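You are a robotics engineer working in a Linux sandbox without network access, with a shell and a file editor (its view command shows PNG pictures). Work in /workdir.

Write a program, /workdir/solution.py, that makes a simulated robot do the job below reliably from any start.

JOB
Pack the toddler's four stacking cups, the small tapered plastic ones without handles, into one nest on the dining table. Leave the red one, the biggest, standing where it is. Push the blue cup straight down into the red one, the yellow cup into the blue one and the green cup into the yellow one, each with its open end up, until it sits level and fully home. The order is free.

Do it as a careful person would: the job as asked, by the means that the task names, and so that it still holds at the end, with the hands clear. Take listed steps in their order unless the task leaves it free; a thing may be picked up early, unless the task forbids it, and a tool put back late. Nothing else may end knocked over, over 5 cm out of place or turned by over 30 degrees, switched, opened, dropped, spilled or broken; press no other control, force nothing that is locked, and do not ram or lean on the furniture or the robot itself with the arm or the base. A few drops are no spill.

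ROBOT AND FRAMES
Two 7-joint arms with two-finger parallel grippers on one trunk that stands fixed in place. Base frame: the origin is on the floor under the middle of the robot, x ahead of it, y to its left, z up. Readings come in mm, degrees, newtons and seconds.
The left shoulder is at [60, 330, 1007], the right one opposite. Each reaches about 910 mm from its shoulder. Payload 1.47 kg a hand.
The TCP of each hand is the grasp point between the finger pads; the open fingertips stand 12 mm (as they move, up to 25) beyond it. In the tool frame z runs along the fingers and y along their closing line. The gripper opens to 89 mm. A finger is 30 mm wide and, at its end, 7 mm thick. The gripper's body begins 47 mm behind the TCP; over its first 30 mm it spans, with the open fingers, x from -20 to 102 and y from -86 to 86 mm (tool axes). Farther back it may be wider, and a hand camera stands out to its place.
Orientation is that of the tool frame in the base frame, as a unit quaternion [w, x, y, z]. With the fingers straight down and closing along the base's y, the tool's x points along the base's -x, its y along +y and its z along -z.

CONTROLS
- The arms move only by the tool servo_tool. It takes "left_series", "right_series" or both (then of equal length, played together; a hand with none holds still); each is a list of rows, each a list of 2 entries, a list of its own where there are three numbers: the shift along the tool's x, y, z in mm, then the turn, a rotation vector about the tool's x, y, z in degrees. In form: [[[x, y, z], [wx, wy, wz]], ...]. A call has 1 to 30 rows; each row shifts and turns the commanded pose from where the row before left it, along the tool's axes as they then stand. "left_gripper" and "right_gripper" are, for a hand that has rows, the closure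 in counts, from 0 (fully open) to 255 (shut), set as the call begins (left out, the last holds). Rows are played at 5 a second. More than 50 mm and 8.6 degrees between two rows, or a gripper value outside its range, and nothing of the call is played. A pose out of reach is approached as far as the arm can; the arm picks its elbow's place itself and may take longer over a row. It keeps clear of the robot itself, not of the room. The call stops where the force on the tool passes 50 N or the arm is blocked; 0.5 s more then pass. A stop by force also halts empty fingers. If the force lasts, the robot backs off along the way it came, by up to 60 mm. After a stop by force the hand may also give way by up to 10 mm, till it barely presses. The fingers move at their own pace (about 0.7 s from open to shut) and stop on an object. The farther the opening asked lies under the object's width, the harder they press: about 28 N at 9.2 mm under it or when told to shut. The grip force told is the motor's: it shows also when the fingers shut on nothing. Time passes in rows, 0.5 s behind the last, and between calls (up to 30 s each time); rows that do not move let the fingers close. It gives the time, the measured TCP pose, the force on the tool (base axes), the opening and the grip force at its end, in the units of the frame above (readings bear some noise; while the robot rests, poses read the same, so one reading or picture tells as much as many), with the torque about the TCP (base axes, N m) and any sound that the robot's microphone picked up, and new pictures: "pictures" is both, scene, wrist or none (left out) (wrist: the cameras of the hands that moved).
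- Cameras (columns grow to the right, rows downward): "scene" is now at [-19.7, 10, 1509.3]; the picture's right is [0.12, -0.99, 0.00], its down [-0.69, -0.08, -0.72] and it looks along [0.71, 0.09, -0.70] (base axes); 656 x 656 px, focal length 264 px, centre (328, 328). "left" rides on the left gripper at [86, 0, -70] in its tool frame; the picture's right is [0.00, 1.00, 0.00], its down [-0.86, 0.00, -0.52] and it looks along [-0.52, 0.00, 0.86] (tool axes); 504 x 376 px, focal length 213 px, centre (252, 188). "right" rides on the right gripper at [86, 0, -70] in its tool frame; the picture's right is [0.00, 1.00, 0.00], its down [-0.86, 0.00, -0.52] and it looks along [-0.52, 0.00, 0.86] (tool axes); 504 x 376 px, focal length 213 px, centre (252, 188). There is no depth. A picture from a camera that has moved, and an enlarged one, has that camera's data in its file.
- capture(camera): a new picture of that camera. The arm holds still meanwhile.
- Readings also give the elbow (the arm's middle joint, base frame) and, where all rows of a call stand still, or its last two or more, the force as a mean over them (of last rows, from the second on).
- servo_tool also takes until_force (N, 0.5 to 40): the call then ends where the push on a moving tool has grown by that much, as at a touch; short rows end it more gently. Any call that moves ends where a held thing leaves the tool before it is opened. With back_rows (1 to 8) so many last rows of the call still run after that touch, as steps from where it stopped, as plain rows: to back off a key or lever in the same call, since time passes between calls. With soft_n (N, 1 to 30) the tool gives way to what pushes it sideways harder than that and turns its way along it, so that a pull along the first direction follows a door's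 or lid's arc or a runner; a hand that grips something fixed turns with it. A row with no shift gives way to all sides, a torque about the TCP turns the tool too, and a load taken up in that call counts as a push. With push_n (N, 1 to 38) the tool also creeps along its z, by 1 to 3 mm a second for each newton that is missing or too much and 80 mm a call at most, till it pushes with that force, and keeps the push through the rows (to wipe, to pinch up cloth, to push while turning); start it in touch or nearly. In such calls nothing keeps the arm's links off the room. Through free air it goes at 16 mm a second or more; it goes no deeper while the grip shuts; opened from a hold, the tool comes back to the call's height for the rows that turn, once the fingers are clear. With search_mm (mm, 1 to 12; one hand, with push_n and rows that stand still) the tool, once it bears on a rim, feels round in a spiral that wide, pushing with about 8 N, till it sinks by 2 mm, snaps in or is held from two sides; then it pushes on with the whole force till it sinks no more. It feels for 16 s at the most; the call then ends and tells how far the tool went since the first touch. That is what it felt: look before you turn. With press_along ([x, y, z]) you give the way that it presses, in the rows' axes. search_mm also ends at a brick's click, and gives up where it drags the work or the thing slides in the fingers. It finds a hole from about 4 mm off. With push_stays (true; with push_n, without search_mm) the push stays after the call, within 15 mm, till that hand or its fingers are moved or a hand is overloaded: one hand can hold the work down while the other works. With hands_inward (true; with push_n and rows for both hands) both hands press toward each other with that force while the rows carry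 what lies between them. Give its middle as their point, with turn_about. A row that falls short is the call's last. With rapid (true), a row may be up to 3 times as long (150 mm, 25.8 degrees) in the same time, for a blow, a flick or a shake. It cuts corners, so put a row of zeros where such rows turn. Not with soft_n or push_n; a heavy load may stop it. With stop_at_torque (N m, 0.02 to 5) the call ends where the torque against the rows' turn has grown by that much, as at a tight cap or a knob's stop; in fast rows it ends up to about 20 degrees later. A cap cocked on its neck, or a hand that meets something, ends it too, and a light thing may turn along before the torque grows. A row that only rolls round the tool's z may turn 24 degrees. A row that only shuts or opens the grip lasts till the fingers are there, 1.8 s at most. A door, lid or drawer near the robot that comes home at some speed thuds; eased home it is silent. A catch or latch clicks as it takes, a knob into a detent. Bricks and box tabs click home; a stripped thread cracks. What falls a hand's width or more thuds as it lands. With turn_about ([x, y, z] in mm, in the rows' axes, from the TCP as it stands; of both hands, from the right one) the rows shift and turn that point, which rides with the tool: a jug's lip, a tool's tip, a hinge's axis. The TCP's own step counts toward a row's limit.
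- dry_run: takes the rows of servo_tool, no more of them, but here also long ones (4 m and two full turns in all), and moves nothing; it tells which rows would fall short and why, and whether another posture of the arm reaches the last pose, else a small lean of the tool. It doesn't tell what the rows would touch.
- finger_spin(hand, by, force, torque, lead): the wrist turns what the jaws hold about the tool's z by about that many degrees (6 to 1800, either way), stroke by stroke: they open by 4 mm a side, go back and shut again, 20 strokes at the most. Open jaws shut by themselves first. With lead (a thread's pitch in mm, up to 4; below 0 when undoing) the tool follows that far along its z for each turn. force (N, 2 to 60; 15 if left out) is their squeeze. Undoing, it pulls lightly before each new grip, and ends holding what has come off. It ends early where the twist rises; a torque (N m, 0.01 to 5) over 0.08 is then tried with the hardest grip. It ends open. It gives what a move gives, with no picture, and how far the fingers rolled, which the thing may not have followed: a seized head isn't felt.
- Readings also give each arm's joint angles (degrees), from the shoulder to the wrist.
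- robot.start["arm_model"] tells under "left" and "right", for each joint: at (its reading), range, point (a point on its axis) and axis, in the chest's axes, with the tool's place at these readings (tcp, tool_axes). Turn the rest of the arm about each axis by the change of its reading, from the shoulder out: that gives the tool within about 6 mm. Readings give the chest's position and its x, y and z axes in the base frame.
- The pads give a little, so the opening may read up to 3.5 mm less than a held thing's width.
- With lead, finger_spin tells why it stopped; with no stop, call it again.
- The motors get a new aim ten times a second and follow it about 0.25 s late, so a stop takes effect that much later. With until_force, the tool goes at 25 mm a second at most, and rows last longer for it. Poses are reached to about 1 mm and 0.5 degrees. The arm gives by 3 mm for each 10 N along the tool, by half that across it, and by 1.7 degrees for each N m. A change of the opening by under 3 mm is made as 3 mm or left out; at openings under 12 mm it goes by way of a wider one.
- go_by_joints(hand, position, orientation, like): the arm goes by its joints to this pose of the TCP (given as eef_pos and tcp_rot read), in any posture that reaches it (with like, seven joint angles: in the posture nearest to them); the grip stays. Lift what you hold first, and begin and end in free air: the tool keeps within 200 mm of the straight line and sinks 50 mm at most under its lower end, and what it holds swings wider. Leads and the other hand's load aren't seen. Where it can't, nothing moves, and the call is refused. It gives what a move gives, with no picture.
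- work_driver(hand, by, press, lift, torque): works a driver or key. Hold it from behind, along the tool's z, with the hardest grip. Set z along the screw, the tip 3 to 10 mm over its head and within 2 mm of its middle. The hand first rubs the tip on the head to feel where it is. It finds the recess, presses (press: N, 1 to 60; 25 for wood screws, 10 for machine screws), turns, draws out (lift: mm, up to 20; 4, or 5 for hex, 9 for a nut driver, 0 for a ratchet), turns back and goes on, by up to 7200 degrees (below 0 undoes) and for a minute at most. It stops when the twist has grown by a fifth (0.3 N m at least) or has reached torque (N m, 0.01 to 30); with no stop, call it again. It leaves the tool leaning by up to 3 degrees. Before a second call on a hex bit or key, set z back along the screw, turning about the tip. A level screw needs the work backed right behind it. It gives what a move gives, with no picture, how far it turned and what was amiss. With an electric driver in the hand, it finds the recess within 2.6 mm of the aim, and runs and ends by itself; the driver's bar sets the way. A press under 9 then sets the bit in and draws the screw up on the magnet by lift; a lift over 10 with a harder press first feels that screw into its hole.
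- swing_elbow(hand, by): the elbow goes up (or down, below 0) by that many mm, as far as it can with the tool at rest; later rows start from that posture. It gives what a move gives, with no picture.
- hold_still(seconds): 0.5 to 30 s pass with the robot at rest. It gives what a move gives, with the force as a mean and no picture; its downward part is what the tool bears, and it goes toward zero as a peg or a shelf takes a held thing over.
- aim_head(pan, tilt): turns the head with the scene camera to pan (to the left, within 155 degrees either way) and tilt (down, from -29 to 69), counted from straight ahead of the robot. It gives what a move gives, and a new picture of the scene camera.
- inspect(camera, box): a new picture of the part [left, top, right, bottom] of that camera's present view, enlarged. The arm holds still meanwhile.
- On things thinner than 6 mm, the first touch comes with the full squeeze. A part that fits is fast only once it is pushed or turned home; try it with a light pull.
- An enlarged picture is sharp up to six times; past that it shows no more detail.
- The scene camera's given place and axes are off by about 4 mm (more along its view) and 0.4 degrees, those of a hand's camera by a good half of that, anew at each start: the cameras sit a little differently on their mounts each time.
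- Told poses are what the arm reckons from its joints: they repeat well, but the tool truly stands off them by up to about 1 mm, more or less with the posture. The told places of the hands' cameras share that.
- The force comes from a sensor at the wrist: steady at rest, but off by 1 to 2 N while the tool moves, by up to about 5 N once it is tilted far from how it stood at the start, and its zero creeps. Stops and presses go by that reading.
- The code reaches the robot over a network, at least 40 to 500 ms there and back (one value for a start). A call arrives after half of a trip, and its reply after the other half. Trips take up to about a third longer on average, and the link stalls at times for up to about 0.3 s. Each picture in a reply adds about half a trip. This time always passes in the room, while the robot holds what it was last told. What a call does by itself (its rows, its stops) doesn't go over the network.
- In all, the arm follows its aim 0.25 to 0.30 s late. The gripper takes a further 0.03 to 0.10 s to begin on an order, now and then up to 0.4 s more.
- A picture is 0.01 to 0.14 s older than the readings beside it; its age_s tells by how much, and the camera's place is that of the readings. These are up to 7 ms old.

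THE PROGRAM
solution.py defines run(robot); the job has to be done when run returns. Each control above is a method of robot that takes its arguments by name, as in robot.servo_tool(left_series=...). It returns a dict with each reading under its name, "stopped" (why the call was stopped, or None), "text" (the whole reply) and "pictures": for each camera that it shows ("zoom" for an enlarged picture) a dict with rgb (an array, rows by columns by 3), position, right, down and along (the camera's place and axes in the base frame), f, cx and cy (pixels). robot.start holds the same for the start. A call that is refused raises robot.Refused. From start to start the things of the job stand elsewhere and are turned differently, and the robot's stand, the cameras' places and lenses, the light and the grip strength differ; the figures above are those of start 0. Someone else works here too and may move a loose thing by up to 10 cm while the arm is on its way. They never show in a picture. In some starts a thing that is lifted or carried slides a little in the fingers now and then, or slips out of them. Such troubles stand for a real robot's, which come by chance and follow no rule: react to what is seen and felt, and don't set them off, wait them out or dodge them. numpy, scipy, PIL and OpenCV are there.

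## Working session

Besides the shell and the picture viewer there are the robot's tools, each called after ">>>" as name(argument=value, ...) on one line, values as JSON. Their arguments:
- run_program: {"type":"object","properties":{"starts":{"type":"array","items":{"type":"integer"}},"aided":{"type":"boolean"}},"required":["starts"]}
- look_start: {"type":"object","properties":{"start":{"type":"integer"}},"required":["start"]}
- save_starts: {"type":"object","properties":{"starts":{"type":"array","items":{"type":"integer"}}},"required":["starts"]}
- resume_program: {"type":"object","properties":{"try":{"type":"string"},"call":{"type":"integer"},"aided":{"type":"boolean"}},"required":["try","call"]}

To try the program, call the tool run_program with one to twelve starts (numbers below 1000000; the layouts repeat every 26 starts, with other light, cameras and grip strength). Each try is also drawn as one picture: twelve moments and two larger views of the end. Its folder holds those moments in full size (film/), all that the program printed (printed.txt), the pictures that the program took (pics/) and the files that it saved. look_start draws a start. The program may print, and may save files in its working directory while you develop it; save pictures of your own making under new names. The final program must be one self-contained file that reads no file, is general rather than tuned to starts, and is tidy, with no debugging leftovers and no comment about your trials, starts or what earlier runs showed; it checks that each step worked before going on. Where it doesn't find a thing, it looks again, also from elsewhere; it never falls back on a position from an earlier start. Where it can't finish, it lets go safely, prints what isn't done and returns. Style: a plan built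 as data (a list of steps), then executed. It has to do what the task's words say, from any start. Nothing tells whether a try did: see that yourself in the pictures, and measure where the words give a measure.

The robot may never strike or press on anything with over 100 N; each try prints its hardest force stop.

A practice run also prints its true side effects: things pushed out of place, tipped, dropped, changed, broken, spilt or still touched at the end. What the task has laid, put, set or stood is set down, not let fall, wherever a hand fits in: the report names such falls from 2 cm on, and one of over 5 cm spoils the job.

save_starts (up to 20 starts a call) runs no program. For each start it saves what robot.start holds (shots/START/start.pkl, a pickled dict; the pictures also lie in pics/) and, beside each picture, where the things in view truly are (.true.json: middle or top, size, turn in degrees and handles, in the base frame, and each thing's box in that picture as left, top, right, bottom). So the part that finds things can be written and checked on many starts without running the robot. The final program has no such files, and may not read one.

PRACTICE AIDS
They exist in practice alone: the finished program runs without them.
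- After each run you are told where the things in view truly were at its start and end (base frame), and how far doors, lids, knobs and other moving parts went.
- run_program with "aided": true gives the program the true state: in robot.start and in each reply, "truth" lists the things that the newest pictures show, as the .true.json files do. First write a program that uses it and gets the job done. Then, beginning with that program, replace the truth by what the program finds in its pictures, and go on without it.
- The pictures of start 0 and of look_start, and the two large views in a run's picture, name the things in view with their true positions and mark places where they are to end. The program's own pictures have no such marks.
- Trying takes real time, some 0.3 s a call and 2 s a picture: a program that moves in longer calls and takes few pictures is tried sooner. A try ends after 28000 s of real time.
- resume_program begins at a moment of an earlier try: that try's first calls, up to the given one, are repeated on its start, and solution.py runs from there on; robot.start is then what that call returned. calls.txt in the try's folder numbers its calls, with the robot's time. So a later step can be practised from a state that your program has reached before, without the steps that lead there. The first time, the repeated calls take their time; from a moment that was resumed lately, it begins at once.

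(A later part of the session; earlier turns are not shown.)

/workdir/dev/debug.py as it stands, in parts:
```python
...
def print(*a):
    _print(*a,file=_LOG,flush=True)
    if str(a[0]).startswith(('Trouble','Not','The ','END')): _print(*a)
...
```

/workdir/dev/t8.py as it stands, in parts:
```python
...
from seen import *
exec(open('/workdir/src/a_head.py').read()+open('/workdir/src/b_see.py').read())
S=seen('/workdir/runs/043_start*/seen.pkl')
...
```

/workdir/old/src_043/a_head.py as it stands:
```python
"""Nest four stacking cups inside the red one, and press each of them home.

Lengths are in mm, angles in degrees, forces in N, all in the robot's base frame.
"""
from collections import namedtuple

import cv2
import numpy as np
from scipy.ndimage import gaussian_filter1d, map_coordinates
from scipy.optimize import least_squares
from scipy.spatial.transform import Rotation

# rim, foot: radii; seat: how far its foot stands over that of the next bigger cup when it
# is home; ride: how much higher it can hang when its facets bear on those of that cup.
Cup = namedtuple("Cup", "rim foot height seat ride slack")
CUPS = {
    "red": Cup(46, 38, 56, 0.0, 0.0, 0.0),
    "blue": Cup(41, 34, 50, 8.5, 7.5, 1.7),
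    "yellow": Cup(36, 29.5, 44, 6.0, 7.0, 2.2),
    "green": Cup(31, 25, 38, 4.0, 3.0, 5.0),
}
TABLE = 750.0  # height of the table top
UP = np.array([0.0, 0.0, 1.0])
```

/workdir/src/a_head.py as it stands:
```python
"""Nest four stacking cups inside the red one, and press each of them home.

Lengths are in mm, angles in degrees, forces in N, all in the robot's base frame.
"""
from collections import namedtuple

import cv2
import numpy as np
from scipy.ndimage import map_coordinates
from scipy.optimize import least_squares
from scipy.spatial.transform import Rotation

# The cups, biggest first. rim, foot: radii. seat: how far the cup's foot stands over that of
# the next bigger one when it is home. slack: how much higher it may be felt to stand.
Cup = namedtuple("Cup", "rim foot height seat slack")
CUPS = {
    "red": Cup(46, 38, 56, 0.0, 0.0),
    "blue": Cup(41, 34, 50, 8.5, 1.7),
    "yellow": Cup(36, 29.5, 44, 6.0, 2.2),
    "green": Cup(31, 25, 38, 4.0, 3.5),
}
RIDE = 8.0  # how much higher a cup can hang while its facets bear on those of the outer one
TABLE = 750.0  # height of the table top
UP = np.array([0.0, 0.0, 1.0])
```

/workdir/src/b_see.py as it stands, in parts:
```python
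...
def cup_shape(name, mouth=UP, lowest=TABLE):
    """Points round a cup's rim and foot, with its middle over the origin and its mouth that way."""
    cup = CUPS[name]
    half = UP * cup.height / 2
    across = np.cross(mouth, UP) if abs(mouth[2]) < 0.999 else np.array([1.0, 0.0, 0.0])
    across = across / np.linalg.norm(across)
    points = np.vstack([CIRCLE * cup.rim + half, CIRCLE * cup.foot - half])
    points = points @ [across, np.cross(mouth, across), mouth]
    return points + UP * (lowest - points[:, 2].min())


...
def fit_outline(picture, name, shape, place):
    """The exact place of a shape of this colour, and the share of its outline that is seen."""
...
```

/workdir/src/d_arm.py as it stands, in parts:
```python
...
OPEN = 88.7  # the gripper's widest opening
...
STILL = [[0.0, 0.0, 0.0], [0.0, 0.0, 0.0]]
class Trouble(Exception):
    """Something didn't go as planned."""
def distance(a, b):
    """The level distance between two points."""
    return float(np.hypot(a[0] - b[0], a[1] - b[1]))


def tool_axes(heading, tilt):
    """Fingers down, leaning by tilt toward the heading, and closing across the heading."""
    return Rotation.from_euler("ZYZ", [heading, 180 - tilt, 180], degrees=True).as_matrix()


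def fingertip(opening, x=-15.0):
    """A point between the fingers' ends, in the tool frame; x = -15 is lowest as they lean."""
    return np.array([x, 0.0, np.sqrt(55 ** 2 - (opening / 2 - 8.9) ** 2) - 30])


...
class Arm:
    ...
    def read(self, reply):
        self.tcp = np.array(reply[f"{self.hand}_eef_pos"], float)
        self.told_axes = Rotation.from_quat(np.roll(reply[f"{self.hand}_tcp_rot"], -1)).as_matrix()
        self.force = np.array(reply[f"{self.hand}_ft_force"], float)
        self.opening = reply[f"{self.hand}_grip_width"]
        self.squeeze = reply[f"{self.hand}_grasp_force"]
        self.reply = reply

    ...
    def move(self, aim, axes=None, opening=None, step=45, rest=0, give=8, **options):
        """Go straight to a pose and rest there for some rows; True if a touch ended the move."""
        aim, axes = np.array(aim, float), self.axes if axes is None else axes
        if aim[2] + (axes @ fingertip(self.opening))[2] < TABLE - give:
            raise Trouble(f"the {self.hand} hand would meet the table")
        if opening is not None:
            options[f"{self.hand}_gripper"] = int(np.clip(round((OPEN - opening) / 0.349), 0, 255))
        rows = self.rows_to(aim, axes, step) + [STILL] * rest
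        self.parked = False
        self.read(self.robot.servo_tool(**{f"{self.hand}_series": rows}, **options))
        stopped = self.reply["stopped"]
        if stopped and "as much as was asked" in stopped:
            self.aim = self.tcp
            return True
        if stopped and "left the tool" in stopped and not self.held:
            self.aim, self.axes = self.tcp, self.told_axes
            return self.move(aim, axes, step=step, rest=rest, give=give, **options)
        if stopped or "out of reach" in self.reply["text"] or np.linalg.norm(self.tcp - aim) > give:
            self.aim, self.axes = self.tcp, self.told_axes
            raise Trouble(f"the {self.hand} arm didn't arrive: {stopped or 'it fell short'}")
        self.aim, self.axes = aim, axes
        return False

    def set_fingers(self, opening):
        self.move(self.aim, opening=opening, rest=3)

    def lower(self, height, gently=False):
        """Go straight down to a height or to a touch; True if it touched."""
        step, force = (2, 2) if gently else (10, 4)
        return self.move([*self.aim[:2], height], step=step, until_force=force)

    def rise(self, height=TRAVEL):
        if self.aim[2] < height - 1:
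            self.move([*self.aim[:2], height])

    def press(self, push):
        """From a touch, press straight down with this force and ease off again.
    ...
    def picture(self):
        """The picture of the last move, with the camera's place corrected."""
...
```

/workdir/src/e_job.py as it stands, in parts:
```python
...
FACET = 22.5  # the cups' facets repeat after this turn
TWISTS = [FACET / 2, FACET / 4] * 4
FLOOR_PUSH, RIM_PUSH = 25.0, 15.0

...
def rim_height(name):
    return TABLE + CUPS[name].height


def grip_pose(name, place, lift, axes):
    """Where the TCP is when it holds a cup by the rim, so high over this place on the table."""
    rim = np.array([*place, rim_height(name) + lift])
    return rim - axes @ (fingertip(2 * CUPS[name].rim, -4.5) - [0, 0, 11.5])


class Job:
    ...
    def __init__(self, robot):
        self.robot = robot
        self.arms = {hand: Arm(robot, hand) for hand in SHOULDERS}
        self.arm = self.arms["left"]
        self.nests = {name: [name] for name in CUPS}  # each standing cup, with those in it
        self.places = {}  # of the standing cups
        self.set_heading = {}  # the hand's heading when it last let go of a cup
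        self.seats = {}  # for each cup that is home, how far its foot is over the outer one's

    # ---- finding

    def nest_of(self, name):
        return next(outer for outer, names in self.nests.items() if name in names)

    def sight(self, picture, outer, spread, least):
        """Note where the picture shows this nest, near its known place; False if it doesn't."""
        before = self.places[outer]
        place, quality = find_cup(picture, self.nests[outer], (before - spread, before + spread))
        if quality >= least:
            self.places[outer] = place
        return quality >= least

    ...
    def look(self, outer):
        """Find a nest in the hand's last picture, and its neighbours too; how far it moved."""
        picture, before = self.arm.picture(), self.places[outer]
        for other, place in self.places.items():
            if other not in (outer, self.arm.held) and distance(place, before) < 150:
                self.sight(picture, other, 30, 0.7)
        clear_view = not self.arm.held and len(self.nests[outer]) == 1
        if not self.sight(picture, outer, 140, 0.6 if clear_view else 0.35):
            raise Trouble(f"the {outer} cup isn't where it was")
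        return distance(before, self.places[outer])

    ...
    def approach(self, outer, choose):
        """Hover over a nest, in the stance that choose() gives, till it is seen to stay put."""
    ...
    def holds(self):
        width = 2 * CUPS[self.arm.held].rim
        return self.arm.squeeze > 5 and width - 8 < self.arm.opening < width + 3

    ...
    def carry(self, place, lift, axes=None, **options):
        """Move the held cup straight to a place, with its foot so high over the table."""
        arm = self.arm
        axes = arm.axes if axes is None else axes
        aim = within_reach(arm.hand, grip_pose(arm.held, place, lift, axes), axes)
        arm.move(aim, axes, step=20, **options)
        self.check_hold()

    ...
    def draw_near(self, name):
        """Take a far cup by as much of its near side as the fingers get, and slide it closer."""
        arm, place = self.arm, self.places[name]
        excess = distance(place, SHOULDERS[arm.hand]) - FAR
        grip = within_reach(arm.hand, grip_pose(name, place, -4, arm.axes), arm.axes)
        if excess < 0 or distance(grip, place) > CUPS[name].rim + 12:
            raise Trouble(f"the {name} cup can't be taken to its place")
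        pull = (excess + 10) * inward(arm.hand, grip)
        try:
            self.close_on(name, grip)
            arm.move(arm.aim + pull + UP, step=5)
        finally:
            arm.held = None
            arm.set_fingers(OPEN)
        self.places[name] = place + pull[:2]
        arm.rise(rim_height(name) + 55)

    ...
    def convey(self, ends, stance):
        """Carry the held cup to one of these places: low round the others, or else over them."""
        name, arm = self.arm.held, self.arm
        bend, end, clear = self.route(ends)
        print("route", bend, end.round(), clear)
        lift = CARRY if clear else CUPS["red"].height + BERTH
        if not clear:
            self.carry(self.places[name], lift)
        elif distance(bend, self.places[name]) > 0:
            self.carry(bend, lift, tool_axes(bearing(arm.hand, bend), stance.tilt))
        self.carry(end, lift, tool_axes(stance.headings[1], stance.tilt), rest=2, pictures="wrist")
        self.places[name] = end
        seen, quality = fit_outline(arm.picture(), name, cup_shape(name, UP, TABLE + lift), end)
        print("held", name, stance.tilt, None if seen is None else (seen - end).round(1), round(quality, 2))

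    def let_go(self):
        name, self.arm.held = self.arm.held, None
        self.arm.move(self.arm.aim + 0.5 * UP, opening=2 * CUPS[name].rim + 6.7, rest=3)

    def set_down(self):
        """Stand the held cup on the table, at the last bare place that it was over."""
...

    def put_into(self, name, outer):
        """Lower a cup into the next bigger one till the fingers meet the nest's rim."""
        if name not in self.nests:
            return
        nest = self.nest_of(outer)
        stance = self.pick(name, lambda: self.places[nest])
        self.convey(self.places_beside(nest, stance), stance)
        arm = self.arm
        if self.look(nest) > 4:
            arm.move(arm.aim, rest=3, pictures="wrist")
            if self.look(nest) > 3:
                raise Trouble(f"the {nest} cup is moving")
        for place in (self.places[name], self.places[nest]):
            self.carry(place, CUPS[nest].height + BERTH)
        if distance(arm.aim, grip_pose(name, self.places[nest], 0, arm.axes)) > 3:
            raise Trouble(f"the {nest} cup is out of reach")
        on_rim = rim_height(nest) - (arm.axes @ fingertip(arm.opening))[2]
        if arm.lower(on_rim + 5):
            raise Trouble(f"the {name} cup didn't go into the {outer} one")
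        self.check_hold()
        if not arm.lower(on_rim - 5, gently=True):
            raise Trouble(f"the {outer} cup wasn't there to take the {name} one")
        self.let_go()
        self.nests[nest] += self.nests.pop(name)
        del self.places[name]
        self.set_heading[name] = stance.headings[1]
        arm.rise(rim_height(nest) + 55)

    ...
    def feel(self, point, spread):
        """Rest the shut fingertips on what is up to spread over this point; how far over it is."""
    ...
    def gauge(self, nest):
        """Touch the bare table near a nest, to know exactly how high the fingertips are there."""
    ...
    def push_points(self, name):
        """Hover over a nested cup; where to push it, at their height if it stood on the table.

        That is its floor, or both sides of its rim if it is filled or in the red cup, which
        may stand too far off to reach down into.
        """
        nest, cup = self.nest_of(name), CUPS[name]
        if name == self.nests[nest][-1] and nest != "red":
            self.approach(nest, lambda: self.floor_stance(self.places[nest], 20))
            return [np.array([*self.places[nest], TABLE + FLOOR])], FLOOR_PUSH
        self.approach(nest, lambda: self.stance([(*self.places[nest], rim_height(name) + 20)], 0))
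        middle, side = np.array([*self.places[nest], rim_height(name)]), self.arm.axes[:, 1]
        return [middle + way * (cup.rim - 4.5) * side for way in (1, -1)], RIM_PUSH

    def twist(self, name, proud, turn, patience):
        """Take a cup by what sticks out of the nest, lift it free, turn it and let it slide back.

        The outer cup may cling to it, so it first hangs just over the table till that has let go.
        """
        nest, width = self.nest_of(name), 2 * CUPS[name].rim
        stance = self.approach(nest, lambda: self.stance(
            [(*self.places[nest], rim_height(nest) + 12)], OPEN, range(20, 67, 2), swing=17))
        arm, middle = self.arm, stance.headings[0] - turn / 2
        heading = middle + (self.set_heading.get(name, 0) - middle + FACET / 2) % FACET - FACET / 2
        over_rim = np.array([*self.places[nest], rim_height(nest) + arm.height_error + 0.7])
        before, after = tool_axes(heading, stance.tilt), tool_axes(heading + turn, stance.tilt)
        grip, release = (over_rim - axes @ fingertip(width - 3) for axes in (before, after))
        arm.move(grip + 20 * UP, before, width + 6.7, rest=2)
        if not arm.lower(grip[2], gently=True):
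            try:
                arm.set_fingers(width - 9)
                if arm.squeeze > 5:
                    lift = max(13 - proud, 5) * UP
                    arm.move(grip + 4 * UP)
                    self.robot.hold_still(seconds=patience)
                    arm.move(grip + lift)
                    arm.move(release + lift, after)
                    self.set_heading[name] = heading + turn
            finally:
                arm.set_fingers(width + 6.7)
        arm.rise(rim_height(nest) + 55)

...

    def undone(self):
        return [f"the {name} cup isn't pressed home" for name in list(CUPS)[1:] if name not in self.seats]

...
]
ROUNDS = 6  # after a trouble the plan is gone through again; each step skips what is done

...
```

```bash
cd /workdir && cat dev/build.sh dev/debug.py dev/lg.sh dev/sum.py dev/s8.py; ls dev runs | head -120
```

```text
cd /workdir; cat src/*.py > solution.py; if [ "$1" != final ]; then cat dev/debug.py >> solution.py; fi; python3 -m py_compile solution.py


# ======== DEBUG WRAPPER
import sys as _sys, traceback as _tb, time as _time
import pickle as _pk
_LAST={}; _SEEN=[]
_LOG=open('log.txt','w'); _print=print
def print(*a):
    _print(*a,file=_LOG,flush=True)
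    if str(a[0]).startswith(('Trouble','Not','The ','END')): _print(*a)
class _Proxy:
    def __init__(s, r): s._r=r; s.start=r.start; s.Refused=r.Refused; s.n=0
    def __getattr__(s, k):
        f=getattr(s._r,k)
        def call(**a):
            s.n+=1
            st=[x.name for x in _tb.extract_stack()[:-1] if x.name not in('<module>','run','_run_code','_run_module_as_main','move','_run','call','<lambda>','main','<listcomp>')]
            rep=f(**a)
            h=a.get('hand') or ('left' if 'left_series' in a else 'right' if 'right_series' in a else None)
            o=f"{s.n} {k[:5]} {'.'.join(st[-4:])}"
            if h:
                o+=f" {h[0]} t{rep['time_s']} {rep[h+'_eef_pos']} F{rep[h+'_ft_force']} w{rep[h+'_grip_width']} g{rep[h+'_grasp_force']}"
                if k=='go_by_joints': o+=f" J{rep[h+'_joint angles']}"
                if rep['stopped']: o+=' TOUCH' if 'as much as was asked' in rep['stopped'] else ' STOP '+rep['stopped']
                ex=[x for x in rep['text'].split('\n') if x.strip() and not x.startswith(('left_','right_','time_s','chest','head','right joints allow','left joints allow')) and 'as much as was asked' not in x]
                if ex: o+=' '+str(ex)[:400]
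            print(o)
            if rep.get('truth'):
                _LAST['truth']=rep['truth']
                T={{92:'red',82:'blue',72:'yellow',62:'green'}.get(int(round(max(t['size'])))):t for t in rep['truth'] if t['name']=='stacking cup'}
                print('     TRUE',' '.join(f"{str(n)[0]}{[round(v) for v in t['centre']]}y{int(t['yaw'])}"+(f"T{t['tilt']}" if t['tilt'] else '') for n,t in T.items()))
            return rep
        return call
_run=run
_find=find_cup
def find_cup(picture,names,region):
    p,q=_find(picture,names,region); _SEEN.append((picture,list(names),region,_LAST.get('truth'),p,q)); print('     see',names,None if p is None else p.round(1),round(q,2)); return p,q
_stance=Job.stance
def run(robot):
    try: _run(_Proxy(robot))
    finally: _pk.dump(_SEEN,open('seen.pkl','wb'))
    print('END'+'')
#!/bin/sh
# lg.sh run from to : compact log
python3 - "$@" <<'PY'
import sys,re
run,a,b=sys.argv[1],int(sys.argv[2]),int(sys.argv[3])
n=0;last=None;out=[]
for l in open(f'/workdir/runs/{run}/log.txt'):
    l=l.rstrip()
    m=re.match(r'(\d+) ',l)
    if m: n=int(m.group(1))
    if not a<=n<=b: continue
    if 'TRUE' in l:
        items=re.findall(r'\w\[[^\]]*\]y-?\d+(?:T[\d.]+)?',l)
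        ch=[i for i in items if last is None or i not in last]; last=items
        if ch: out[-1]+='  | '+' '.join(ch).replace(', ',',')
    elif m: out.append(l.replace('servo ','').replace(', ',',')[:135])
    else: out[-1]+='  '+l.strip().replace("'",'')
print('\n'.join(out))
PY
import sys,re,glob
for d in sorted(glob.glob(f'/workdir/runs/{sys.argv[1]}_start*'),key=lambda x:int(x.split('start')[1])):
    L=open(d+'/log.txt').read().split('\n')
    ev=[];n=0
    for l in L:
        m=re.match(r'(\d+) ',l)
        if m: n=int(m.group(1))
        if l.startswith(("seat","pressed","turn","gauge")): ev.append(l.replace('seat ','').replace('pressed ','P').replace('yellow ','y').replace('green ','g').replace('blue ','b').replace("turn ","t").replace("gauge ","G"))
        if l.startswith(('Trouble','Not','Note')): ev.append(f'[{n} {l[:70]}]')
        if 'STOP' in l: ev.append(f'<{n} STOP>')
    T=[l for l in L if 'TRUE' in l]
    tl=[(k) for l in T for k in re.findall(r'(\w)\[[^\]]*\]y-?\d+T([\d.]+)',l)]
    mx={}
    for c,t in tl: mx[c]=max(mx.get(c,0),float(t))
    print(d.split('/')[-1],n,' '.join(ev),'| maxtilt',mx,'|',T[-1].strip()[5:].replace(', ',',') if T else '')
def tr():
    return {{92:'red',82:'blue',72:'yellow',62:'green'}.get(int(round(max(t['size'])))):t for t in _LAST['truth'] if t['name']=='stacking cup'}
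def state():
    T=tr(); b,r=T['blue'],T['red']
    return f"dz{b['centre'][2]-783:.0f} th{(b['yaw']-r['yaw'])%22.5-11.25:.0f} T{b['tilt']} red{r['centre'][2]-778:.0f} y{r['yaw']:.0f}"
DEPTH=6.0
def grip_pose(name, place, lift, axes):
    rim = np.array([*place, rim_height(name) + lift])
    tcp = rim - axes @ fingertip(2 * CUPS[name].rim, -10)
    tcp[2] = rim[2]-DEPTH-(axes@fingertip(2 * CUPS[name].rim-3))[2]
    return tcp
def run(robot):
    r=_Proxy(robot); job=Job(r)
    job.arm=max(job.arms.values(),key=lambda a:a.tcp[0])
    job.arm.rise(870); job.arm.move(job.arm.aim,rest=1,pictures='wrist')
    job.nests={'red':['red'],'blue':['blue','yellow','green']}; job.places={n:np.array(tr()[n]['centre'][:2]) for n in job.nests}
    name,nest='blue','red'
    stance = job.pick(name, lambda: job.places[nest])
    job.convey(job.places_beside(nest, stance), stance); arm=job.arm
    job.look(nest)
    for place in (job.places[name], job.places[nest]): job.carry(place, 76)
    _print('tilt',stance.tilt,'w',arm.opening,state())
    h=stance.headings[1]
    top=grip_pose(name,job.places[nest],8.5+12,arm.axes)
    arm.lower(top[2])
    for k in range(7):
        t=arm.move(top-16*UP,step=1,until_force=1.3); z=arm.tcp[2]-top[2]+12; s1=state()
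        arm.move(arm.aim+3*UP,rest=1); zs=[]
        for i in range(6):
            zs.append(int(tr()['red']['centre'][2]-778))
            if zs[-1]==0: break
            r.hold_still(seconds=2)
        h+=3.75
        arm.move(top,step=10); s2=state()
        _print(k,t,f'{z:.1f}',s1,zs,'| up',s2,'w',arm.opening)
        axes=tool_axes(h,stance.tilt); top=grip_pose(name,job.places[nest],8.5+12,axes); arm.move(top,axes)
dev:
E.pkl
build.sh
c1.py
data.py
debug.py
e1.py
e10.py
e11.py
e12.py
e2.py
e3.py
e4.py
e5.py
e6.py
e7.py
e8.py
e9.py
fing0.py
lg.sh
lib0.py
m1.png
m2.png
mont.py
pp.sh
prof.py
s1.py
s2.py
s3.py
s4.py
s5.py
s6.py
s7.py
s8.py
s9.py
seats.py
seen.py
sum.py
t1.py
t2.py
t3.py
t4.py
t5.py
t6.py
t7.py
t8.py
v.png
v2.png
which.py

runs:
002_start0
003_start0
004_start0
005_start0
006_start0
007_start0
008_start0
009_start0
010_start9
011_start0
012_start0
013_start0
014_start9
015_start9
016_start9
017_start9
018_start9
019_start9
020_start9
021_start9
022_start9
023_start9
024_start9
025_start9
026_start9
027_start9
028_start9
029_start9
030_start0
030_start1
030_start10
030_start11
030_start12
030_start2
030_start3
030_start4
030_start5
030_start6
030_start7
030_start8
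031_start0
032_start0
032_start1
032_start2
032_start3
033_start2
033_start28
033_start4
033_start5
033_start54
033_start6
034_start0
034_start1
034_start2
034_start3
035_start1
036_start1
037_start1
038_start1
039_start2
040_start2
041_start0
041_start1
041_start2
041_start5
042_start0
042_start1
042_start2
042_start4
```

```bash
cd /workdir && for n in 047 048 049; do python3 dev/sum.py $n; done; cat dev/seats.py | head -40; ls runs | tail -40
```

```text
047_start29 220 <11 STOP> <23 STOP> <24 STOP> <56 STOP> | maxtilt {'y': 5.0, 'g': 1.0} | b[898,66,775]y38 r[613,217,778]y-14 y[934,205,772]y-85 g[787,164,769]y130
047_start32 248  | maxtilt {} | b[653,-3,775]y17 r[812,10,778]y-79 y[733,144,772]y111 g[746,-121,769]y-139
047_start33 244  | maxtilt {'g': 1.0} | b[830,70,775]y-123 r[839,-54,778]y-93 y[667,112,772]y-32 g[530,43,769]y-84
047_start36 249 <11 STOP> | maxtilt {'b': 16.0} | b[857,-73,775]y85 r[601,9,778]y41 y[874,207,772]y148 g[771,201,769]y12
048_start29 135 <28 STOP> [28 Trouble: the left arm didn't arrive: stopped in row 4 (left hand): the] [50 Trouble: the yellow cup is out of reach.] [71 Trouble: the yellow cup is out of reach.] [92 Trouble: the yellow cup is out of reach.] [113 Trouble: the yellow cup is out of reach.] [134 Trouble: the yellow cup is out of reach.] [135 Not done: the blue cup isn't pressed home, the yellow cup isn't presse] | maxtilt {} | b[606,0,775]y25 r[613,217,778]y-14 y[934,185,772]y-76 g[755,167,769]y157
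048_start31 123 y3.9 t11.25 y0.7 Py0.6 g-0.2 Pg-0.5 b2.3 t11.25 b0.1 Pb0.2 | maxtilt {'y': 1.0, 'r': 1.0, 'b': 1.0, 'g': 1.0} | b[806,112,783]y-121 r[806,112,778]y139 y[806,112,786]y-111 g[806,112,787]y104
048_start32 195 <17 STOP> [17 Trouble: the left arm didn't arrive: stopped in row 2 (left hand): the] y0.5 Py0.6 [75 Trouble: the green cup wasn't felt where it should be.] g6.3 t11.25 g0.4 Pg0.3 <119 STOP> [119 Trouble: the left arm didn't arrive: stopped in row 2 (left hand): the] y0.7 Py-1.0 g2.5 Pg2.5 b7.5 t11.25 b0.3 Pb0.3 | maxtilt {'y': 1.0, 'g': 1.0} | b[809,4,783]y45 r[809,4,778]y-80 y[809,4,786]y100 g[809,4,787]y-90
048_start33 20 [8 Trouble: the blue cup is out of reach.] [12 Trouble: the blue cup is out of reach.] [14 Trouble: the blue cup is out of reach.] [16 Trouble: the blue cup is out of reach.] [18 Trouble: the blue cup is out of reach.] [20 Trouble: the blue cup is out of reach.] [20 Not done: the blue cup isn't pressed home, the yellow cup isn't presse] | maxtilt {} | b[922,63,775]y-119 r[839,-54,778]y-93 y[665,114,772]y-30 g[530,46,769]y-80
049_start29 241 <11 STOP> [11 Trouble: the left arm didn't arrive: stopped in row 9 (left hand): the] <35 STOP> [35 Trouble: the left arm didn't arrive: stopped in row 6 (left hand): the] [49 Trouble: the blue cup isn't where it was.] Gleft [680. -15.] -1.2 y7.5 t11.25 y0.8 Py0.9 g4.8 t11.25 g5.3 t5.625 <136 STOP> g3.9 t11.25 g0.1 Pg0.3 <166 STOP> [166 Trouble: the left arm didn't arrive: stopped in row 8 (left hand): the] Gleft [680.  60.] -0.9 y0.1 Py-0.1 y-0.1 Py0.0 g1.1 Pg1.0 Gleft [695. 210.] -0.8 b-0.7 Pb-0.7 b-0.7 Pb-0.9 | maxtilt {'b': 3.0, 'g': 1.0, 'y': 1.0} | b[614,215,783]y65 r[614,215,778]y-15 y[614,215,786]y-79 g[614,215,788]y-180
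049_start31 125 Gleft [590.  30.] 0.5 y0.2 Py0.2 g-0.3 Pg-0.5 Gleft [725.  90.] 0.2 b2.7 t11.25 b2.8 t5.625 b-0.9 Pb-1.1 b-0.7 Pb-1.1 | maxtilt {'b': 1.0, 'y': 1.0, 'g': 1.0, 'r': 1.0} | b[810,92,783]y-109 r[810,92,778]y151 y[810,92,786]y-119 g[810,92,787]y116
049_start32 215 Gleft [635.   0.] -0.4 y6.4 t11.25 y0.2 Py0.7 Gright [635.   0.] -1.1 g0.4 Pg0.4 Gright [740.  45.] -1.3 b2.9 t11.25 b2.8 t5.625 b2.7 t11.25 b2.4 t5.625 <149 STOP> <150 STOP> b2.0 t11.25 b-1.0 Pb-1.1 b-1.1 [187 Trouble: the push didn't reach its force.] b-1.2 Pb-1.1 b-1.1 Pb-0.9 | maxtilt {'b': 3.0, 'y': 3.0, 'g': 3.0, 'r': 1.0} | b[815,1,783]y51 r[815,1,778]y-49 y[815,1,786]y131 g[815,1,787]y-104
049_start33 213 Gleft [710.   0.] -0.3 y4.5 t11.25 y0.5 Py0.4 g3.4 Pg1.8 Gright [770. -15.] 0.1 b1.9 t11.25 b2.0 t5.625 <135 STOP> b2.2 t11.25 b1.6 [164 Trouble: the push didn't reach its force.] b0.9 Pb0.5 b0.2 [185 Trouble: the push didn't reach its force.] b-0.4 Pb-0.9 b-0.9 Pb-0.9 | maxtilt {'y': 3.0, 'g': 3.0, 'b': 3.0, 'r': 1.0} | b[839,-58,783]y-118 r[839,-58,778]y-63 y[839,-58,786]y-18 g[839,-58,787]y-74
import sys,re,glob
OUT={'b':'r','y':'b','g':'y'}
rows=[]
for d in sorted(sum([glob.glob(f'/workdir/runs/{p}_start*') for p in sys.argv[1:]],[])):
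    T={};turn=None;prev=None
    for l in open(d+'/log.txt'):
        if 'TRUE' in l:
            for c,xyz,y,t in re.findall(r'(\w)\[([^\]]*)\]y(-?\d+)(?:T([\d.]+))?',l): T[c]=([float(v) for v in xyz.split(',')],int(y),float(t or 0))
        if l.startswith('turn'): turn=float(l.split()[1])
        if l.startswith('seat'):
            c=l.split()[1][0]; rel=T[c][1]-T[OUT[c]][1]; th=(rel%22.5)-11.25
            rows.append((c,d.split('/')[-1],th,float(l.split()[2]),T[c][2],turn,None if turn is None or prev is None else rel-prev)); prev=rel; turn=None
if __name__=='__main__':
  for c in 'byg':
    print(c,' '.join(f"{r[2]:.0f}:{r[3]}"+(f"T{r[4]:.0f}" if r[4]>1 else '') for r in sorted(rows,key=lambda r:abs(r[2])) if r[0]==c))
    print('  turns',' '.join(f"{r[5]:.0f}>{r[6]}" for r in rows if r[0]==c and r[6] is not None))
042_start2
042_start4
042_start5
042_start6
043_start26
043_start27
043_start28
043_start29
043_start30
043_start31
043_start32
043_start33
043_start34
043_start35
043_start36
043_start37
044_start1
044_start32
045_start32
046_start33
047_start29
047_start32
047_start33
047_start36
048_start29
048_start31
048_start32
048_start33
049_start29
049_start31
049_start32
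049_start33
050_start32
051_start33
052_start32
053_start33
054_start33
055_start32
056_start33
057_start32
```

```bash
cd /workdir && mkdir -p old/src_049 && cp src/*.py old/src_049/ && python3 - <<'EOF'
import re
def sub(path, a, b):
    s=open(path).read()
    assert s.count(a)==1,(path,a,s.count(a))
    open(path,'w').write(s.replace(a,b))
H='src/a_head.py'; J='src/e_job.py'; A='src/d_arm.py'
sub(H,'''# the next bigger one when it is home. slack: how much higher it may be felt to stand.
Cup = namedtuple("Cup", "rim foot height seat slack")
CUPS = {
    "red": Cup(46, 38, 56, 0.0, 0.0),
    "blue": Cup(41, 34, 50, 8.5, 1.7),
    "yellow": Cup(36, 29.5, 44, 6.0, 2.2),
    "green": Cup(31, 25, 38, 4.0, 3.5),
}''','''# the next bigger one when it is home. bite: how far under its rim the fingers take it.
Cup = namedtuple("Cup", "rim foot height seat bite")
CUPS = {
    "red": Cup(46, 38, 56, 0.0, 0.0),
    "blue": Cup(41, 34, 50, 8.5, 7.5),
    "yellow": Cup(36, 29.5, 44, 6.5, 14.0),
    "green": Cup(31, 25, 38, 4.0, 14.0),
}''')
sub(J,'''TWISTS = [FACET / 2, FACET / 4] * 4
''','''TWISTS = [FACET / 2, -FACET / 4, -FACET / 2, FACET / 4]
SLACK = 2.0  # a cup is home when it is felt less than this over its seat
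''')
sub(J,'''    rim = np.array([*place, rim_height(name) + lift])
    return rim - axes @ (fingertip(2 * CUPS[name].rim, -4.5) - [0, 0, 11.5])
''','''    cup = CUPS[name]
    pad = axes @ (fingertip(2 * cup.rim, -4.5) - [0, 0, 11.5])
    tip = axes @ fingertip(2 * cup.rim - 3)
    return np.array([*(place - pad[:2]), rim_height(name) + lift - cup.bite - tip[2]])
''')
sub(J,'''        clear_view = not self.arm.held and len(self.nests[outer]) == 1
        if not self.sight(picture, outer, 140, 0.6 if clear_view else 0.35):''','''        least = 0.25 if self.arm.held else 0.6 if len(self.nests[outer]) == 1 else 0.35
        if not self.sight(picture, outer, 140, least):''')
sub(J,'grip_pose(name, place, -4, arm.axes)','grip_pose(name, place, CUPS[name].bite - 18, arm.axes)')
sub(J,'''        self.places[name] = end
        seen, quality = fit_outline(arm.picture(), name, cup_shape(name, UP, TABLE + lift), end)
        print("held", name, stance.tilt, None if seen is None else (seen - end).round(1), round(quality, 2))
''','''        self.places[name] = end
        seen, quality = fit_outline(arm.picture(), name, cup_shape(name, UP, TABLE + lift), end)
        print("held", name, stance.tilt, None if seen is None else (seen - end).round(1), round(quality, 2))
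        if quality < 0.4 or distance(seen, end) > 4:
            raise Trouble(f"the {name} cup has shifted in the fingers")
''')
sub(J,'''    def put_into(self, name, outer):
''','''    def match_facets(self, nest, stance):
        """Turn the held cup, inside a nest, till its facets match the outer cup's; the heading.

        It is let down lightly at several turns, and fits half a facet from where it rides highest.
        """
        arm, place = self.arm, self.places[nest]
        lift = CUPS[arm.held].seat + RIDE + 4
        turns, heights = FACET * (np.arange(6) - 2.5) / 6, []
        if arm.lower(grip_pose(arm.held, place, lift + 4, arm.axes)[2]):
            raise Trouble(f"the {arm.held} cup didn't go into the {nest} one")
        for turn in turns:
            self.carry(place, lift, tool_axes(stance.headings[1] + turn, stance.tilt))
            free = arm.aim
            if not arm.move(free - 14 * UP, step=1, until_force=1.3):
                raise Trouble(f"the {nest} cup wasn't there to take the {arm.held} one")
            heights.append(arm.tcp[2])
            arm.move(free, step=10)
        highest = np.angle(np.dot(heights, np.exp(2j * np.pi * turns / FACET))) / (2 * np.pi) * FACET
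        heading = stance.headings[1] + highest % FACET - FACET / 2
        print("match", (np.array(heights) - free[2] + 12).round(1).tolist(), round(heading - stance.headings[1], 1))
        self.carry(place, lift, tool_axes(heading, stance.tilt))
        return heading

    def put_into(self, name, outer):
''')
sub(J,'''        on_rim = rim_height(nest) - (arm.axes @ fingertip(arm.opening))[2]
        if arm.lower(on_rim + 5):
''','''        heading = self.match_facets(nest, stance) if outer == "red" else stance.headings[1]
        on_rim = rim_height(nest) - (arm.axes @ fingertip(arm.opening))[2]
        if arm.lower(on_rim + 5):
''')
sub(J,'''        self.set_heading[name] = stance.headings[1]
''','''        self.set_heading[name] = heading
''')
sub(J,'''        middle, side = np.array([*self.places[nest], rim_height(name)]), self.arm.axes[:, 1]''','''        middle, side = np.array([*self.places[nest], rim_height(name) - 1]), self.arm.axes[:, 1]''')
s=open(J).read()
a=s.index('    def twist(self'); b=s.index('    def undone(self')
s=s[:a]+'''    def twist(self, name, proud, turn):
        """Take what sticks out of the nest, lift it free, turn it and let it slide back.

        The outer cup may cling to it, so it first hangs just over the table till that has let
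        go. Gives False if nothing sticks out.
        """
        nest = self.nest_of(name)
        outer, widest = ("red", "blue") if name == "blue" else ("blue", "yellow")
        stance = self.approach(nest, lambda: self.stance(
            [(*self.places[nest], rim_height(nest) + 12)], OPEN, range(20, 67, 2), swing=17))
        arm, middle = self.arm, stance.headings[0] - turn / 2
        heading = middle + (self.set_heading.get(name, 0) - middle + FACET / 2) % FACET - FACET / 2
        level = rim_height(outer) + self.seats.get(outer, 0.0) + arm.height_error + 0.7
        width, wide = 2 * CUPS[name].rim, 2 * CUPS[widest].rim + 6.7
        before, after = tool_axes(heading, stance.tilt), tool_axes(heading + turn, stance.tilt)
        grip, release = ([*self.places[nest], level] - axes @ fingertip(width - 3) for axes in (before, after))
        arm.move(grip + 20 * UP, before, wide, rest=2)
        sticks_out = arm.lower(grip[2], gently=True)
        if not sticks_out:
            try:
                arm.set_fingers(width - 9)
                sticks_out = arm.squeeze > 5
                if sticks_out:
                    lift = max(13 - proud, 5) * UP
                    arm.move(grip + 4 * UP)
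                    self.robot.hold_still(seconds=15)
                    arm.move(grip + lift)
                    arm.move(release + lift, after)
                    self.set_heading[name] = heading + turn
            finally:
                arm.set_fingers(wide)
        arm.rise(rim_height(nest) + 55)
        return sticks_out

    def press_down(self, name, seat):
        """Press a cup while that gets it deeper, unless it rides high; how far it is over its seat."""
        nest = self.nest_of(name)
        points, push = self.push_points(name)
        self.gauge(nest)
        for point in points:
            before, proud = np.inf, self.feel(point + seat * UP, RIDE)
            print("seat", name, round(proud, 1))
            while proud < min(RIDE / 2, before - 0.6):
                self.arm.press(push)
                before, proud = proud, self.feel(point + seat * UP, RIDE)
                print("pressed", name, round(proud, 1))
            self.arm.rise(rim_height(nest) + 55)
            if proud >= SLACK:
                break
        return proud

    def push_home(self, name):
        """Press a cup home; while it rides on the outer one's facets, turn it and press again."""
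        names = self.nests[self.nest_of(name)]
        under = names[1:names.index(name)]
        if name in self.seats or not set(under) <= set(self.seats):
            return
        seat = sum(self.seats[other] for other in under) + CUPS[name].seat
        proud = self.press_down(name, seat)
        for turn in TWISTS:
            if proud >= SLACK:
                print("turn", turn)
                sunk = not self.twist(name, proud, turn)
                proud = self.press_down(name, seat)
                if sunk and proud < RIDE / 2:
                    break
        else:
            if proud >= SLACK:
                raise Trouble(f"the {name} cup won't go home")
        self.seats[name] = CUPS[name].seat + proud

'''+s[b:]
open(J,'w').write(s)
sub(J,'''        arm = self.arm
        try:
            if arm.held and self.holds():
                self.set_down()
            elif arm.held:
                for name in self.nests[arm.held]:
                    self.seats.pop(name, None)
                self.let_go()
            arm.rise()
        except (Trouble, self.robot.Refused) as trouble:
            print(f"Trouble: {trouble}.")
''','''        arm = self.arm
        for _ in range(3):
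            try:
                if arm.held and self.holds():
                    self.set_down()
                elif arm.held:
                    for name in self.nests[arm.held]:
                        self.seats.pop(name, None)
                    self.let_go()
                arm.rise()
                return
            except (Trouble, self.robot.Refused) as trouble:
                print(f"Trouble: {trouble}.")
''')
sub(J,'ROUNDS = 6','ROUNDS = 8')
sub(A,'''        self.read(self.robot.servo_tool(**{f"{self.hand}_series": rows}, **options))
        stopped = self.reply["stopped"]
''','''        self.read(self.robot.servo_tool(**{f"{self.hand}_series": rows}, **options))
        stopped, too_far = self.reply["stopped"], "out of reach" in self.reply["text"]
        if not stopped and not too_far and np.linalg.norm(self.tcp - aim) > give:
            self.read(self.robot.servo_tool(**{f"{self.hand}_series": [STILL] * 5}, **options))
            stopped = self.reply["stopped"]
''')
sub(A,'''if stopped or "out of reach" in self.reply["text"] or np.linalg''','''if stopped or too_far or np.linalg''')
sub('dev/sum.py','("seat","pressed","turn","gauge")','("seat","pressed","turn","gauge","match","held")')
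EOF
sh dev/build.sh; python3 --version
```

```text
Python 3.13.15
```

>>> run_program(starts=[32,33,52,53,54,55], aided=true)

```text
start 32: the program ran to its end; ended at 322 s after 183 calls; force stops 0; side effects: none; picture: runs/058_start32/film.png
truly, at the start (base frame, mm): stacking cup middle [586.0, -60.0, 775.0], turned 18.0 degrees; stacking cup middle [812.0, 10.0, 778.0], turned -79.0 degrees; stacking cup middle [730.0, 144.0, 772.0], turned 111.0 degrees; stacking cup middle [744.0, -121.0, 769.0], turned -137.0 degrees
truly, at the end (base frame, mm): stacking cup middle [814.0, 9.0, 783.0], turned -4.0 degrees; stacking cup middle [814.0, 9.0, 778.0], turned -84.0 degrees; stacking cup middle [814.0, 9.0, 786.0], turned 76.0 degrees; stacking cup middle [814.0, 9.0, 787.0], turned -159.0 degrees
truly, parts that move: lunch box lid turns from 0 (shut) to 130 (open) degrees: -0 at the start, -0 to -0 on the way, -0 at the end
Trouble: the right arm didn't arrive: stopped in row 1 (right hand): the held thing left the tool; the commanded pose is now the measured one.
The four cups are nested and pressed home.
END

start 33: the program ran to its end; ended at 436 s after 245 calls; force stops 0; side effects: none; picture: runs/058_start33/film.png
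truly, at the start (base frame, mm): stacking cup middle [829.0, 70.0, 775.0], turned -118.0 degrees; stacking cup middle [839.0, -54.0, 778.0], turned -93.0 degrees; stacking cup middle [665.0, 114.0, 772.0], turned -30.0 degrees; stacking cup middle [530.0, 46.0, 769.0], turned -80.0 degrees
truly, at the end (base frame, mm): stacking cup middle [839.0, -55.0, 783.0], turned -126.0 degrees; stacking cup middle [839.0, -55.0, 778.0], turned -91.0 degrees; stacking cup middle [839.0, -55.0, 786.0], turned -26.0 degrees; stacking cup middle [839.0, -55.0, 787.0], turned -81.0 degrees
truly, parts that move: lunch box lid turns from 0 (shut) to 130 (open) degrees: -0 at the start, -0 to -0 on the way, -0 at the end
Trouble: the right arm didn't arrive: stopped in row 5 (right hand): the held thing left the tool; the commanded pose is now the measured one.
Trouble: the blue cup isn't in the fingers.
The four cups are nested and pressed home.
END

start 52: the program ran to its end; ended at 323 s after 180 calls; force stops 0; side effects: none; picture: runs/058_start52/film.png
truly, at the start (base frame, mm): stacking cup middle [603.0, -15.0, 775.0], turned -27.0 degrees; stacking cup middle [784.0, -85.0, 778.0], turned -2.0 degrees; stacking cup middle [886.0, 173.0, 772.0], turned 150.0 degrees; stacking cup middle [734.0, 30.0, 769.0], turned -2.0 degrees
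truly, at the end (base frame, mm): stacking cup middle [784.0, -84.0, 783.0], turned -57.0 degrees; stacking cup middle [784.0, -84.0, 778.0], turned -2.0 degrees; stacking cup middle [784.0, -84.0, 786.0], turned 113.0 degrees; stacking cup middle [784.0, -84.0, 788.0], turned -32.0 degrees
truly, parts that move: lunch box lid turns from 0 (shut) to 130 (open) degrees: -0 at the start, -0 to -0 on the way, -0 at the end
Trouble: the blue cup has shifted in the fingers.
Trouble: the blue cup didn't go into the red one.
The four cups are nested and pressed home.
END

start 53: the program ran to its end; ended at 223 s after 117 calls; force stops 0; side effects: none; picture: runs/058_start53/film.png
truly, at the start (base frame, mm): stacking cup middle [703.0, -46.0, 775.0], turned 7.0 degrees; stacking cup middle [783.0, 71.0, 778.0], turned -10.0 degrees; stacking cup middle [635.0, 255.0, 772.0], turned -102.0 degrees; stacking cup middle [601.0, -36.0, 769.0], turned 112.0 degrees
truly, at the end (base frame, mm): stacking cup middle [782.0, 70.0, 783.0], turned 25.0 degrees; stacking cup middle [782.0, 70.0, 778.0], turned -10.0 degrees; stacking cup middle [782.0, 70.0, 786.0], turned -100.0 degrees; stacking cup middle [782.0, 70.0, 787.0], turned 135.0 degrees
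truly, parts that move: lunch box lid turns from 0 (shut) to 130 (open) degrees: -0 at the start, -0 to -0 on the way, -0 at the end
The four cups are nested and pressed home.
END

start 54: the program ran to its end; ended at 287 s after 169 calls; force stops 0; side effects: none; picture: runs/058_start54/film.png
truly, at the start (base frame, mm): stacking cup middle [652.0, -106.0, 775.0], turned 171.0 degrees; stacking cup middle [820.0, -30.0, 778.0], turned -87.0 degrees; stacking cup middle [874.0, 214.0, 772.0], turned 144.0 degrees; stacking cup middle [620.0, 100.0, 769.0], turned 158.0 degrees
truly, at the end (base frame, mm): stacking cup middle [818.0, -27.0, 783.0], turned 171.0 degrees; stacking cup middle [818.0, -27.0, 778.0], turned -89.0 degrees; stacking cup middle [818.0, -27.0, 786.0], turned 116.0 degrees; stacking cup middle [818.0, -27.0, 787.0], turned 151.0 degrees
truly, parts that move: lunch box lid turns from 0 (shut) to 130 (open) degrees: -0 at the start, -0 to -0 on the way, -0 at the end
Trouble: the right arm didn't arrive: stopped in row 5 (right hand): the held thing left the tool; the commanded pose is now the measured one.
The four cups are nested and pressed home.
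END

start 55: the program ran to its end; ended at 274 s after 157 calls; force stops 0; side effects: none; picture: runs/058_start55/film.png
truly, at the start (base frame, mm): stacking cup middle [894.0, 67.0, 775.0], turned 37.0 degrees; stacking cup middle [613.0, 217.0, 778.0], turned -14.0 degrees; stacking cup middle [924.0, 193.0, 772.0], turned -75.0 degrees; stacking cup middle [755.0, 167.0, 769.0], turned 157.0 degrees
truly, at the end (base frame, mm): stacking cup middle [613.0, 218.0, 783.0], turned 42.0 degrees; stacking cup middle [613.0, 218.0, 778.0], turned -13.0 degrees; stacking cup middle [613.0, 218.0, 786.0], turned -83.0 degrees; stacking cup middle [613.0, 218.0, 787.0], turned 152.0 degrees
truly, parts that move: lunch box lid turns from 0 (shut) to 130 (open) degrees: -0 at the start, -0 to -0 on the way, -0 at the end
Trouble: the left arm didn't arrive: stopped in row 8 (left hand): the held thing left the tool; the commanded pose is now the measured one.
The four cups are nested and pressed home.
END
```

```bash
cd /workdir && python3 dev/sum.py 058
```

```text
058_start32 183 held y10 [ 0.1 -0. ] 0.88 Gleft [635.   0.] -0.3 y4.4 t11.25 y2.9 Py1.7 Py-0.1 Py-0.1 held g10 [ 0.5 -0. ] 0.65 Gright [635.   0.] -1.0 g0.7 Pg0.5 <91 STOP> [91 Trouble: the right arm didn't arrive: stopped in row 1 (right hand): t] y0.4 Py0.4 y0.4 Py0.4 g0.2 Pg0.1 held b34 [0.9 0.5] 0.83 match [4.0, 5.9, 6.0, 6.1, 6.6, 5.7] -8.9 Gright [740.  45.] -1.3 b0.3 Pb0.3 b-0.1 Pb-0.2 | maxtilt {'y': 2.0, 'b': 2.0, 'g': 2.0, 'r': 1.0} | b[814,9,783]y-4 r[814,9,778]y-84 y[814,9,786]y76 g[814,9,787]y-159
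058_start33 245 held b28 [ 1.4 -0.6] 0.83 held y10 [ 1. -0.] 0.73 Gleft [620.   0.] -0.3 y-0.1 Py-0.2 held g10 [ 0.4 -1. ] 0.62 g5.9 t11.25 g0.3 Pg0.3 <93 STOP> [93 Trouble: the right arm didn't arrive: stopped in row 5 (right hand): t] Gright [695.  30.] -0.0 y0.4 Py0.6 y0.3 Py0.4 g0.0 Pg0.0 [135 Trouble: the blue cup isn't in the fingers.] y0.5 Py0.6 y0.4 Py0.8 g-0.2 Pg-0.5 held b38 [0.5 1.1] 0.81 match [5.9, 5.7, 5.8, 5.7, 5.8, 5.7] 1.9 Gright [770. -15.] 0.2 b3.1 Pb2.9 t11.25 b0.0 Pb0.1 b-0.2 Pb-0.2 | maxtilt {'g': 3.0, 'b': 3.0, 'y': 3.0} | b[839,-55,783]y-126 r[839,-55,778]y-91 y[839,-55,786]y-26 g[839,-55,787]y-81
058_start52 180 held y58 [ 0.1 -1.1] 0.75 Gleft [635.  60.] 0.0 y5.7 t11.25 y0.1 Py0.1 held g10 [ 1.2 -0.5] 0.62 g3.6 Pg0.5 Pg0.5 held b16 [ 3.4 -5. ] 0.83 [93 Trouble: the blue cup has shifted in the fingers.] held b16 [2.8 1.3] 0.69 [111 Trouble: the blue cup didn't go into the red one.] held b16 [0.7 0.1] 0.79 match [5.5, 5.6, 5.7, 5.6, 5.6, 5.7] -9.4 Gright [ 710. -105.] 0.2 b0.0 Pb0.2 b0.0 Pb0.0 | maxtilt {'b': 5.0, 'y': 5.0, 'g': 5.0} | b[784,-84,783]y-57 r[784,-84,778]y-2 y[784,-84,786]y113 g[784,-84,788]y-32
058_start53 117 held y16 [-0.6  0.3] 0.83 Gleft [680.  30.] -0.4 y3.3 Py0.1 Py-0.1 held g12 [ 1.2 -0.4] 0.62 g0.7 Pg0.8 held b18 [-0.  0.] 0.94 match [7.5, 8.0, 7.1, 4.0, 3.8, 3.8] 5.5 Gleft [740. 135.] -0.3 b0.2 Pb-0.1 b0.2 Pb0.2 | maxtilt {'y': 2.0} | b[782,70,783]y25 r[782,70,778]y-10 y[782,70,786]y-100 g[782,70,787]y135
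058_start54 169 held y32 [0.8 0.3] 0.73 Gright [635. -30.] -0.1 y0.1 Py-0.1 held g10 [ 0.4 -0.5] 0.62 g6.4 t11.25 g0.7 Pg0.3 <78 STOP> [78 Trouble: the right arm didn't arrive: stopped in row 5 (right hand): t] y0.4 Py0.1 y0.5 Py0.4 g-0.1 Pg-0.3 held b30 [1.6 0.7] 0.88 match [7.4, 5.7, 5.7, 6.8, 6.9, 6.2] -3.1 Gright [755.  15.] -0.0 b0.0 Pb-0.3 b-0.1 Pb-0.1 | maxtilt {'b': 2.0, 'y': 2.0, 'g': 2.0, 'r': 1.0} | b[818,-27,783]y171 r[818,-27,778]y-89 y[818,-27,786]y116 g[818,-27,787]y151
058_start55 157 held b58 [0.1 0.5] 0.77 <22 STOP> [22 Trouble: the left arm didn't arrive: stopped in row 8 (left hand): the] held y34 [-0.   0.4] 0.88 Gleft [680. -15.] 0.3 y3.7 Py3.5 t11.25 y0.1 Py0.0 held g10 [ 0.4 -1.3] 0.67 g0.2 Pg0.3 held b10 [-0.4 -0.2] 0.9 match [5.2, 5.3, 5.8, 7.3, 8.2, 7.9] -5.6 Gleft [695. 210.] 0.4 b0.0 Pb-0.4 b-0.1 Pb-0.2 | maxtilt {'b': 1.0, 'y': 2.0} | b[613,218,783]y42 r[613,218,778]y-13 y[613,218,786]y-83 g[613,218,787]y152
```

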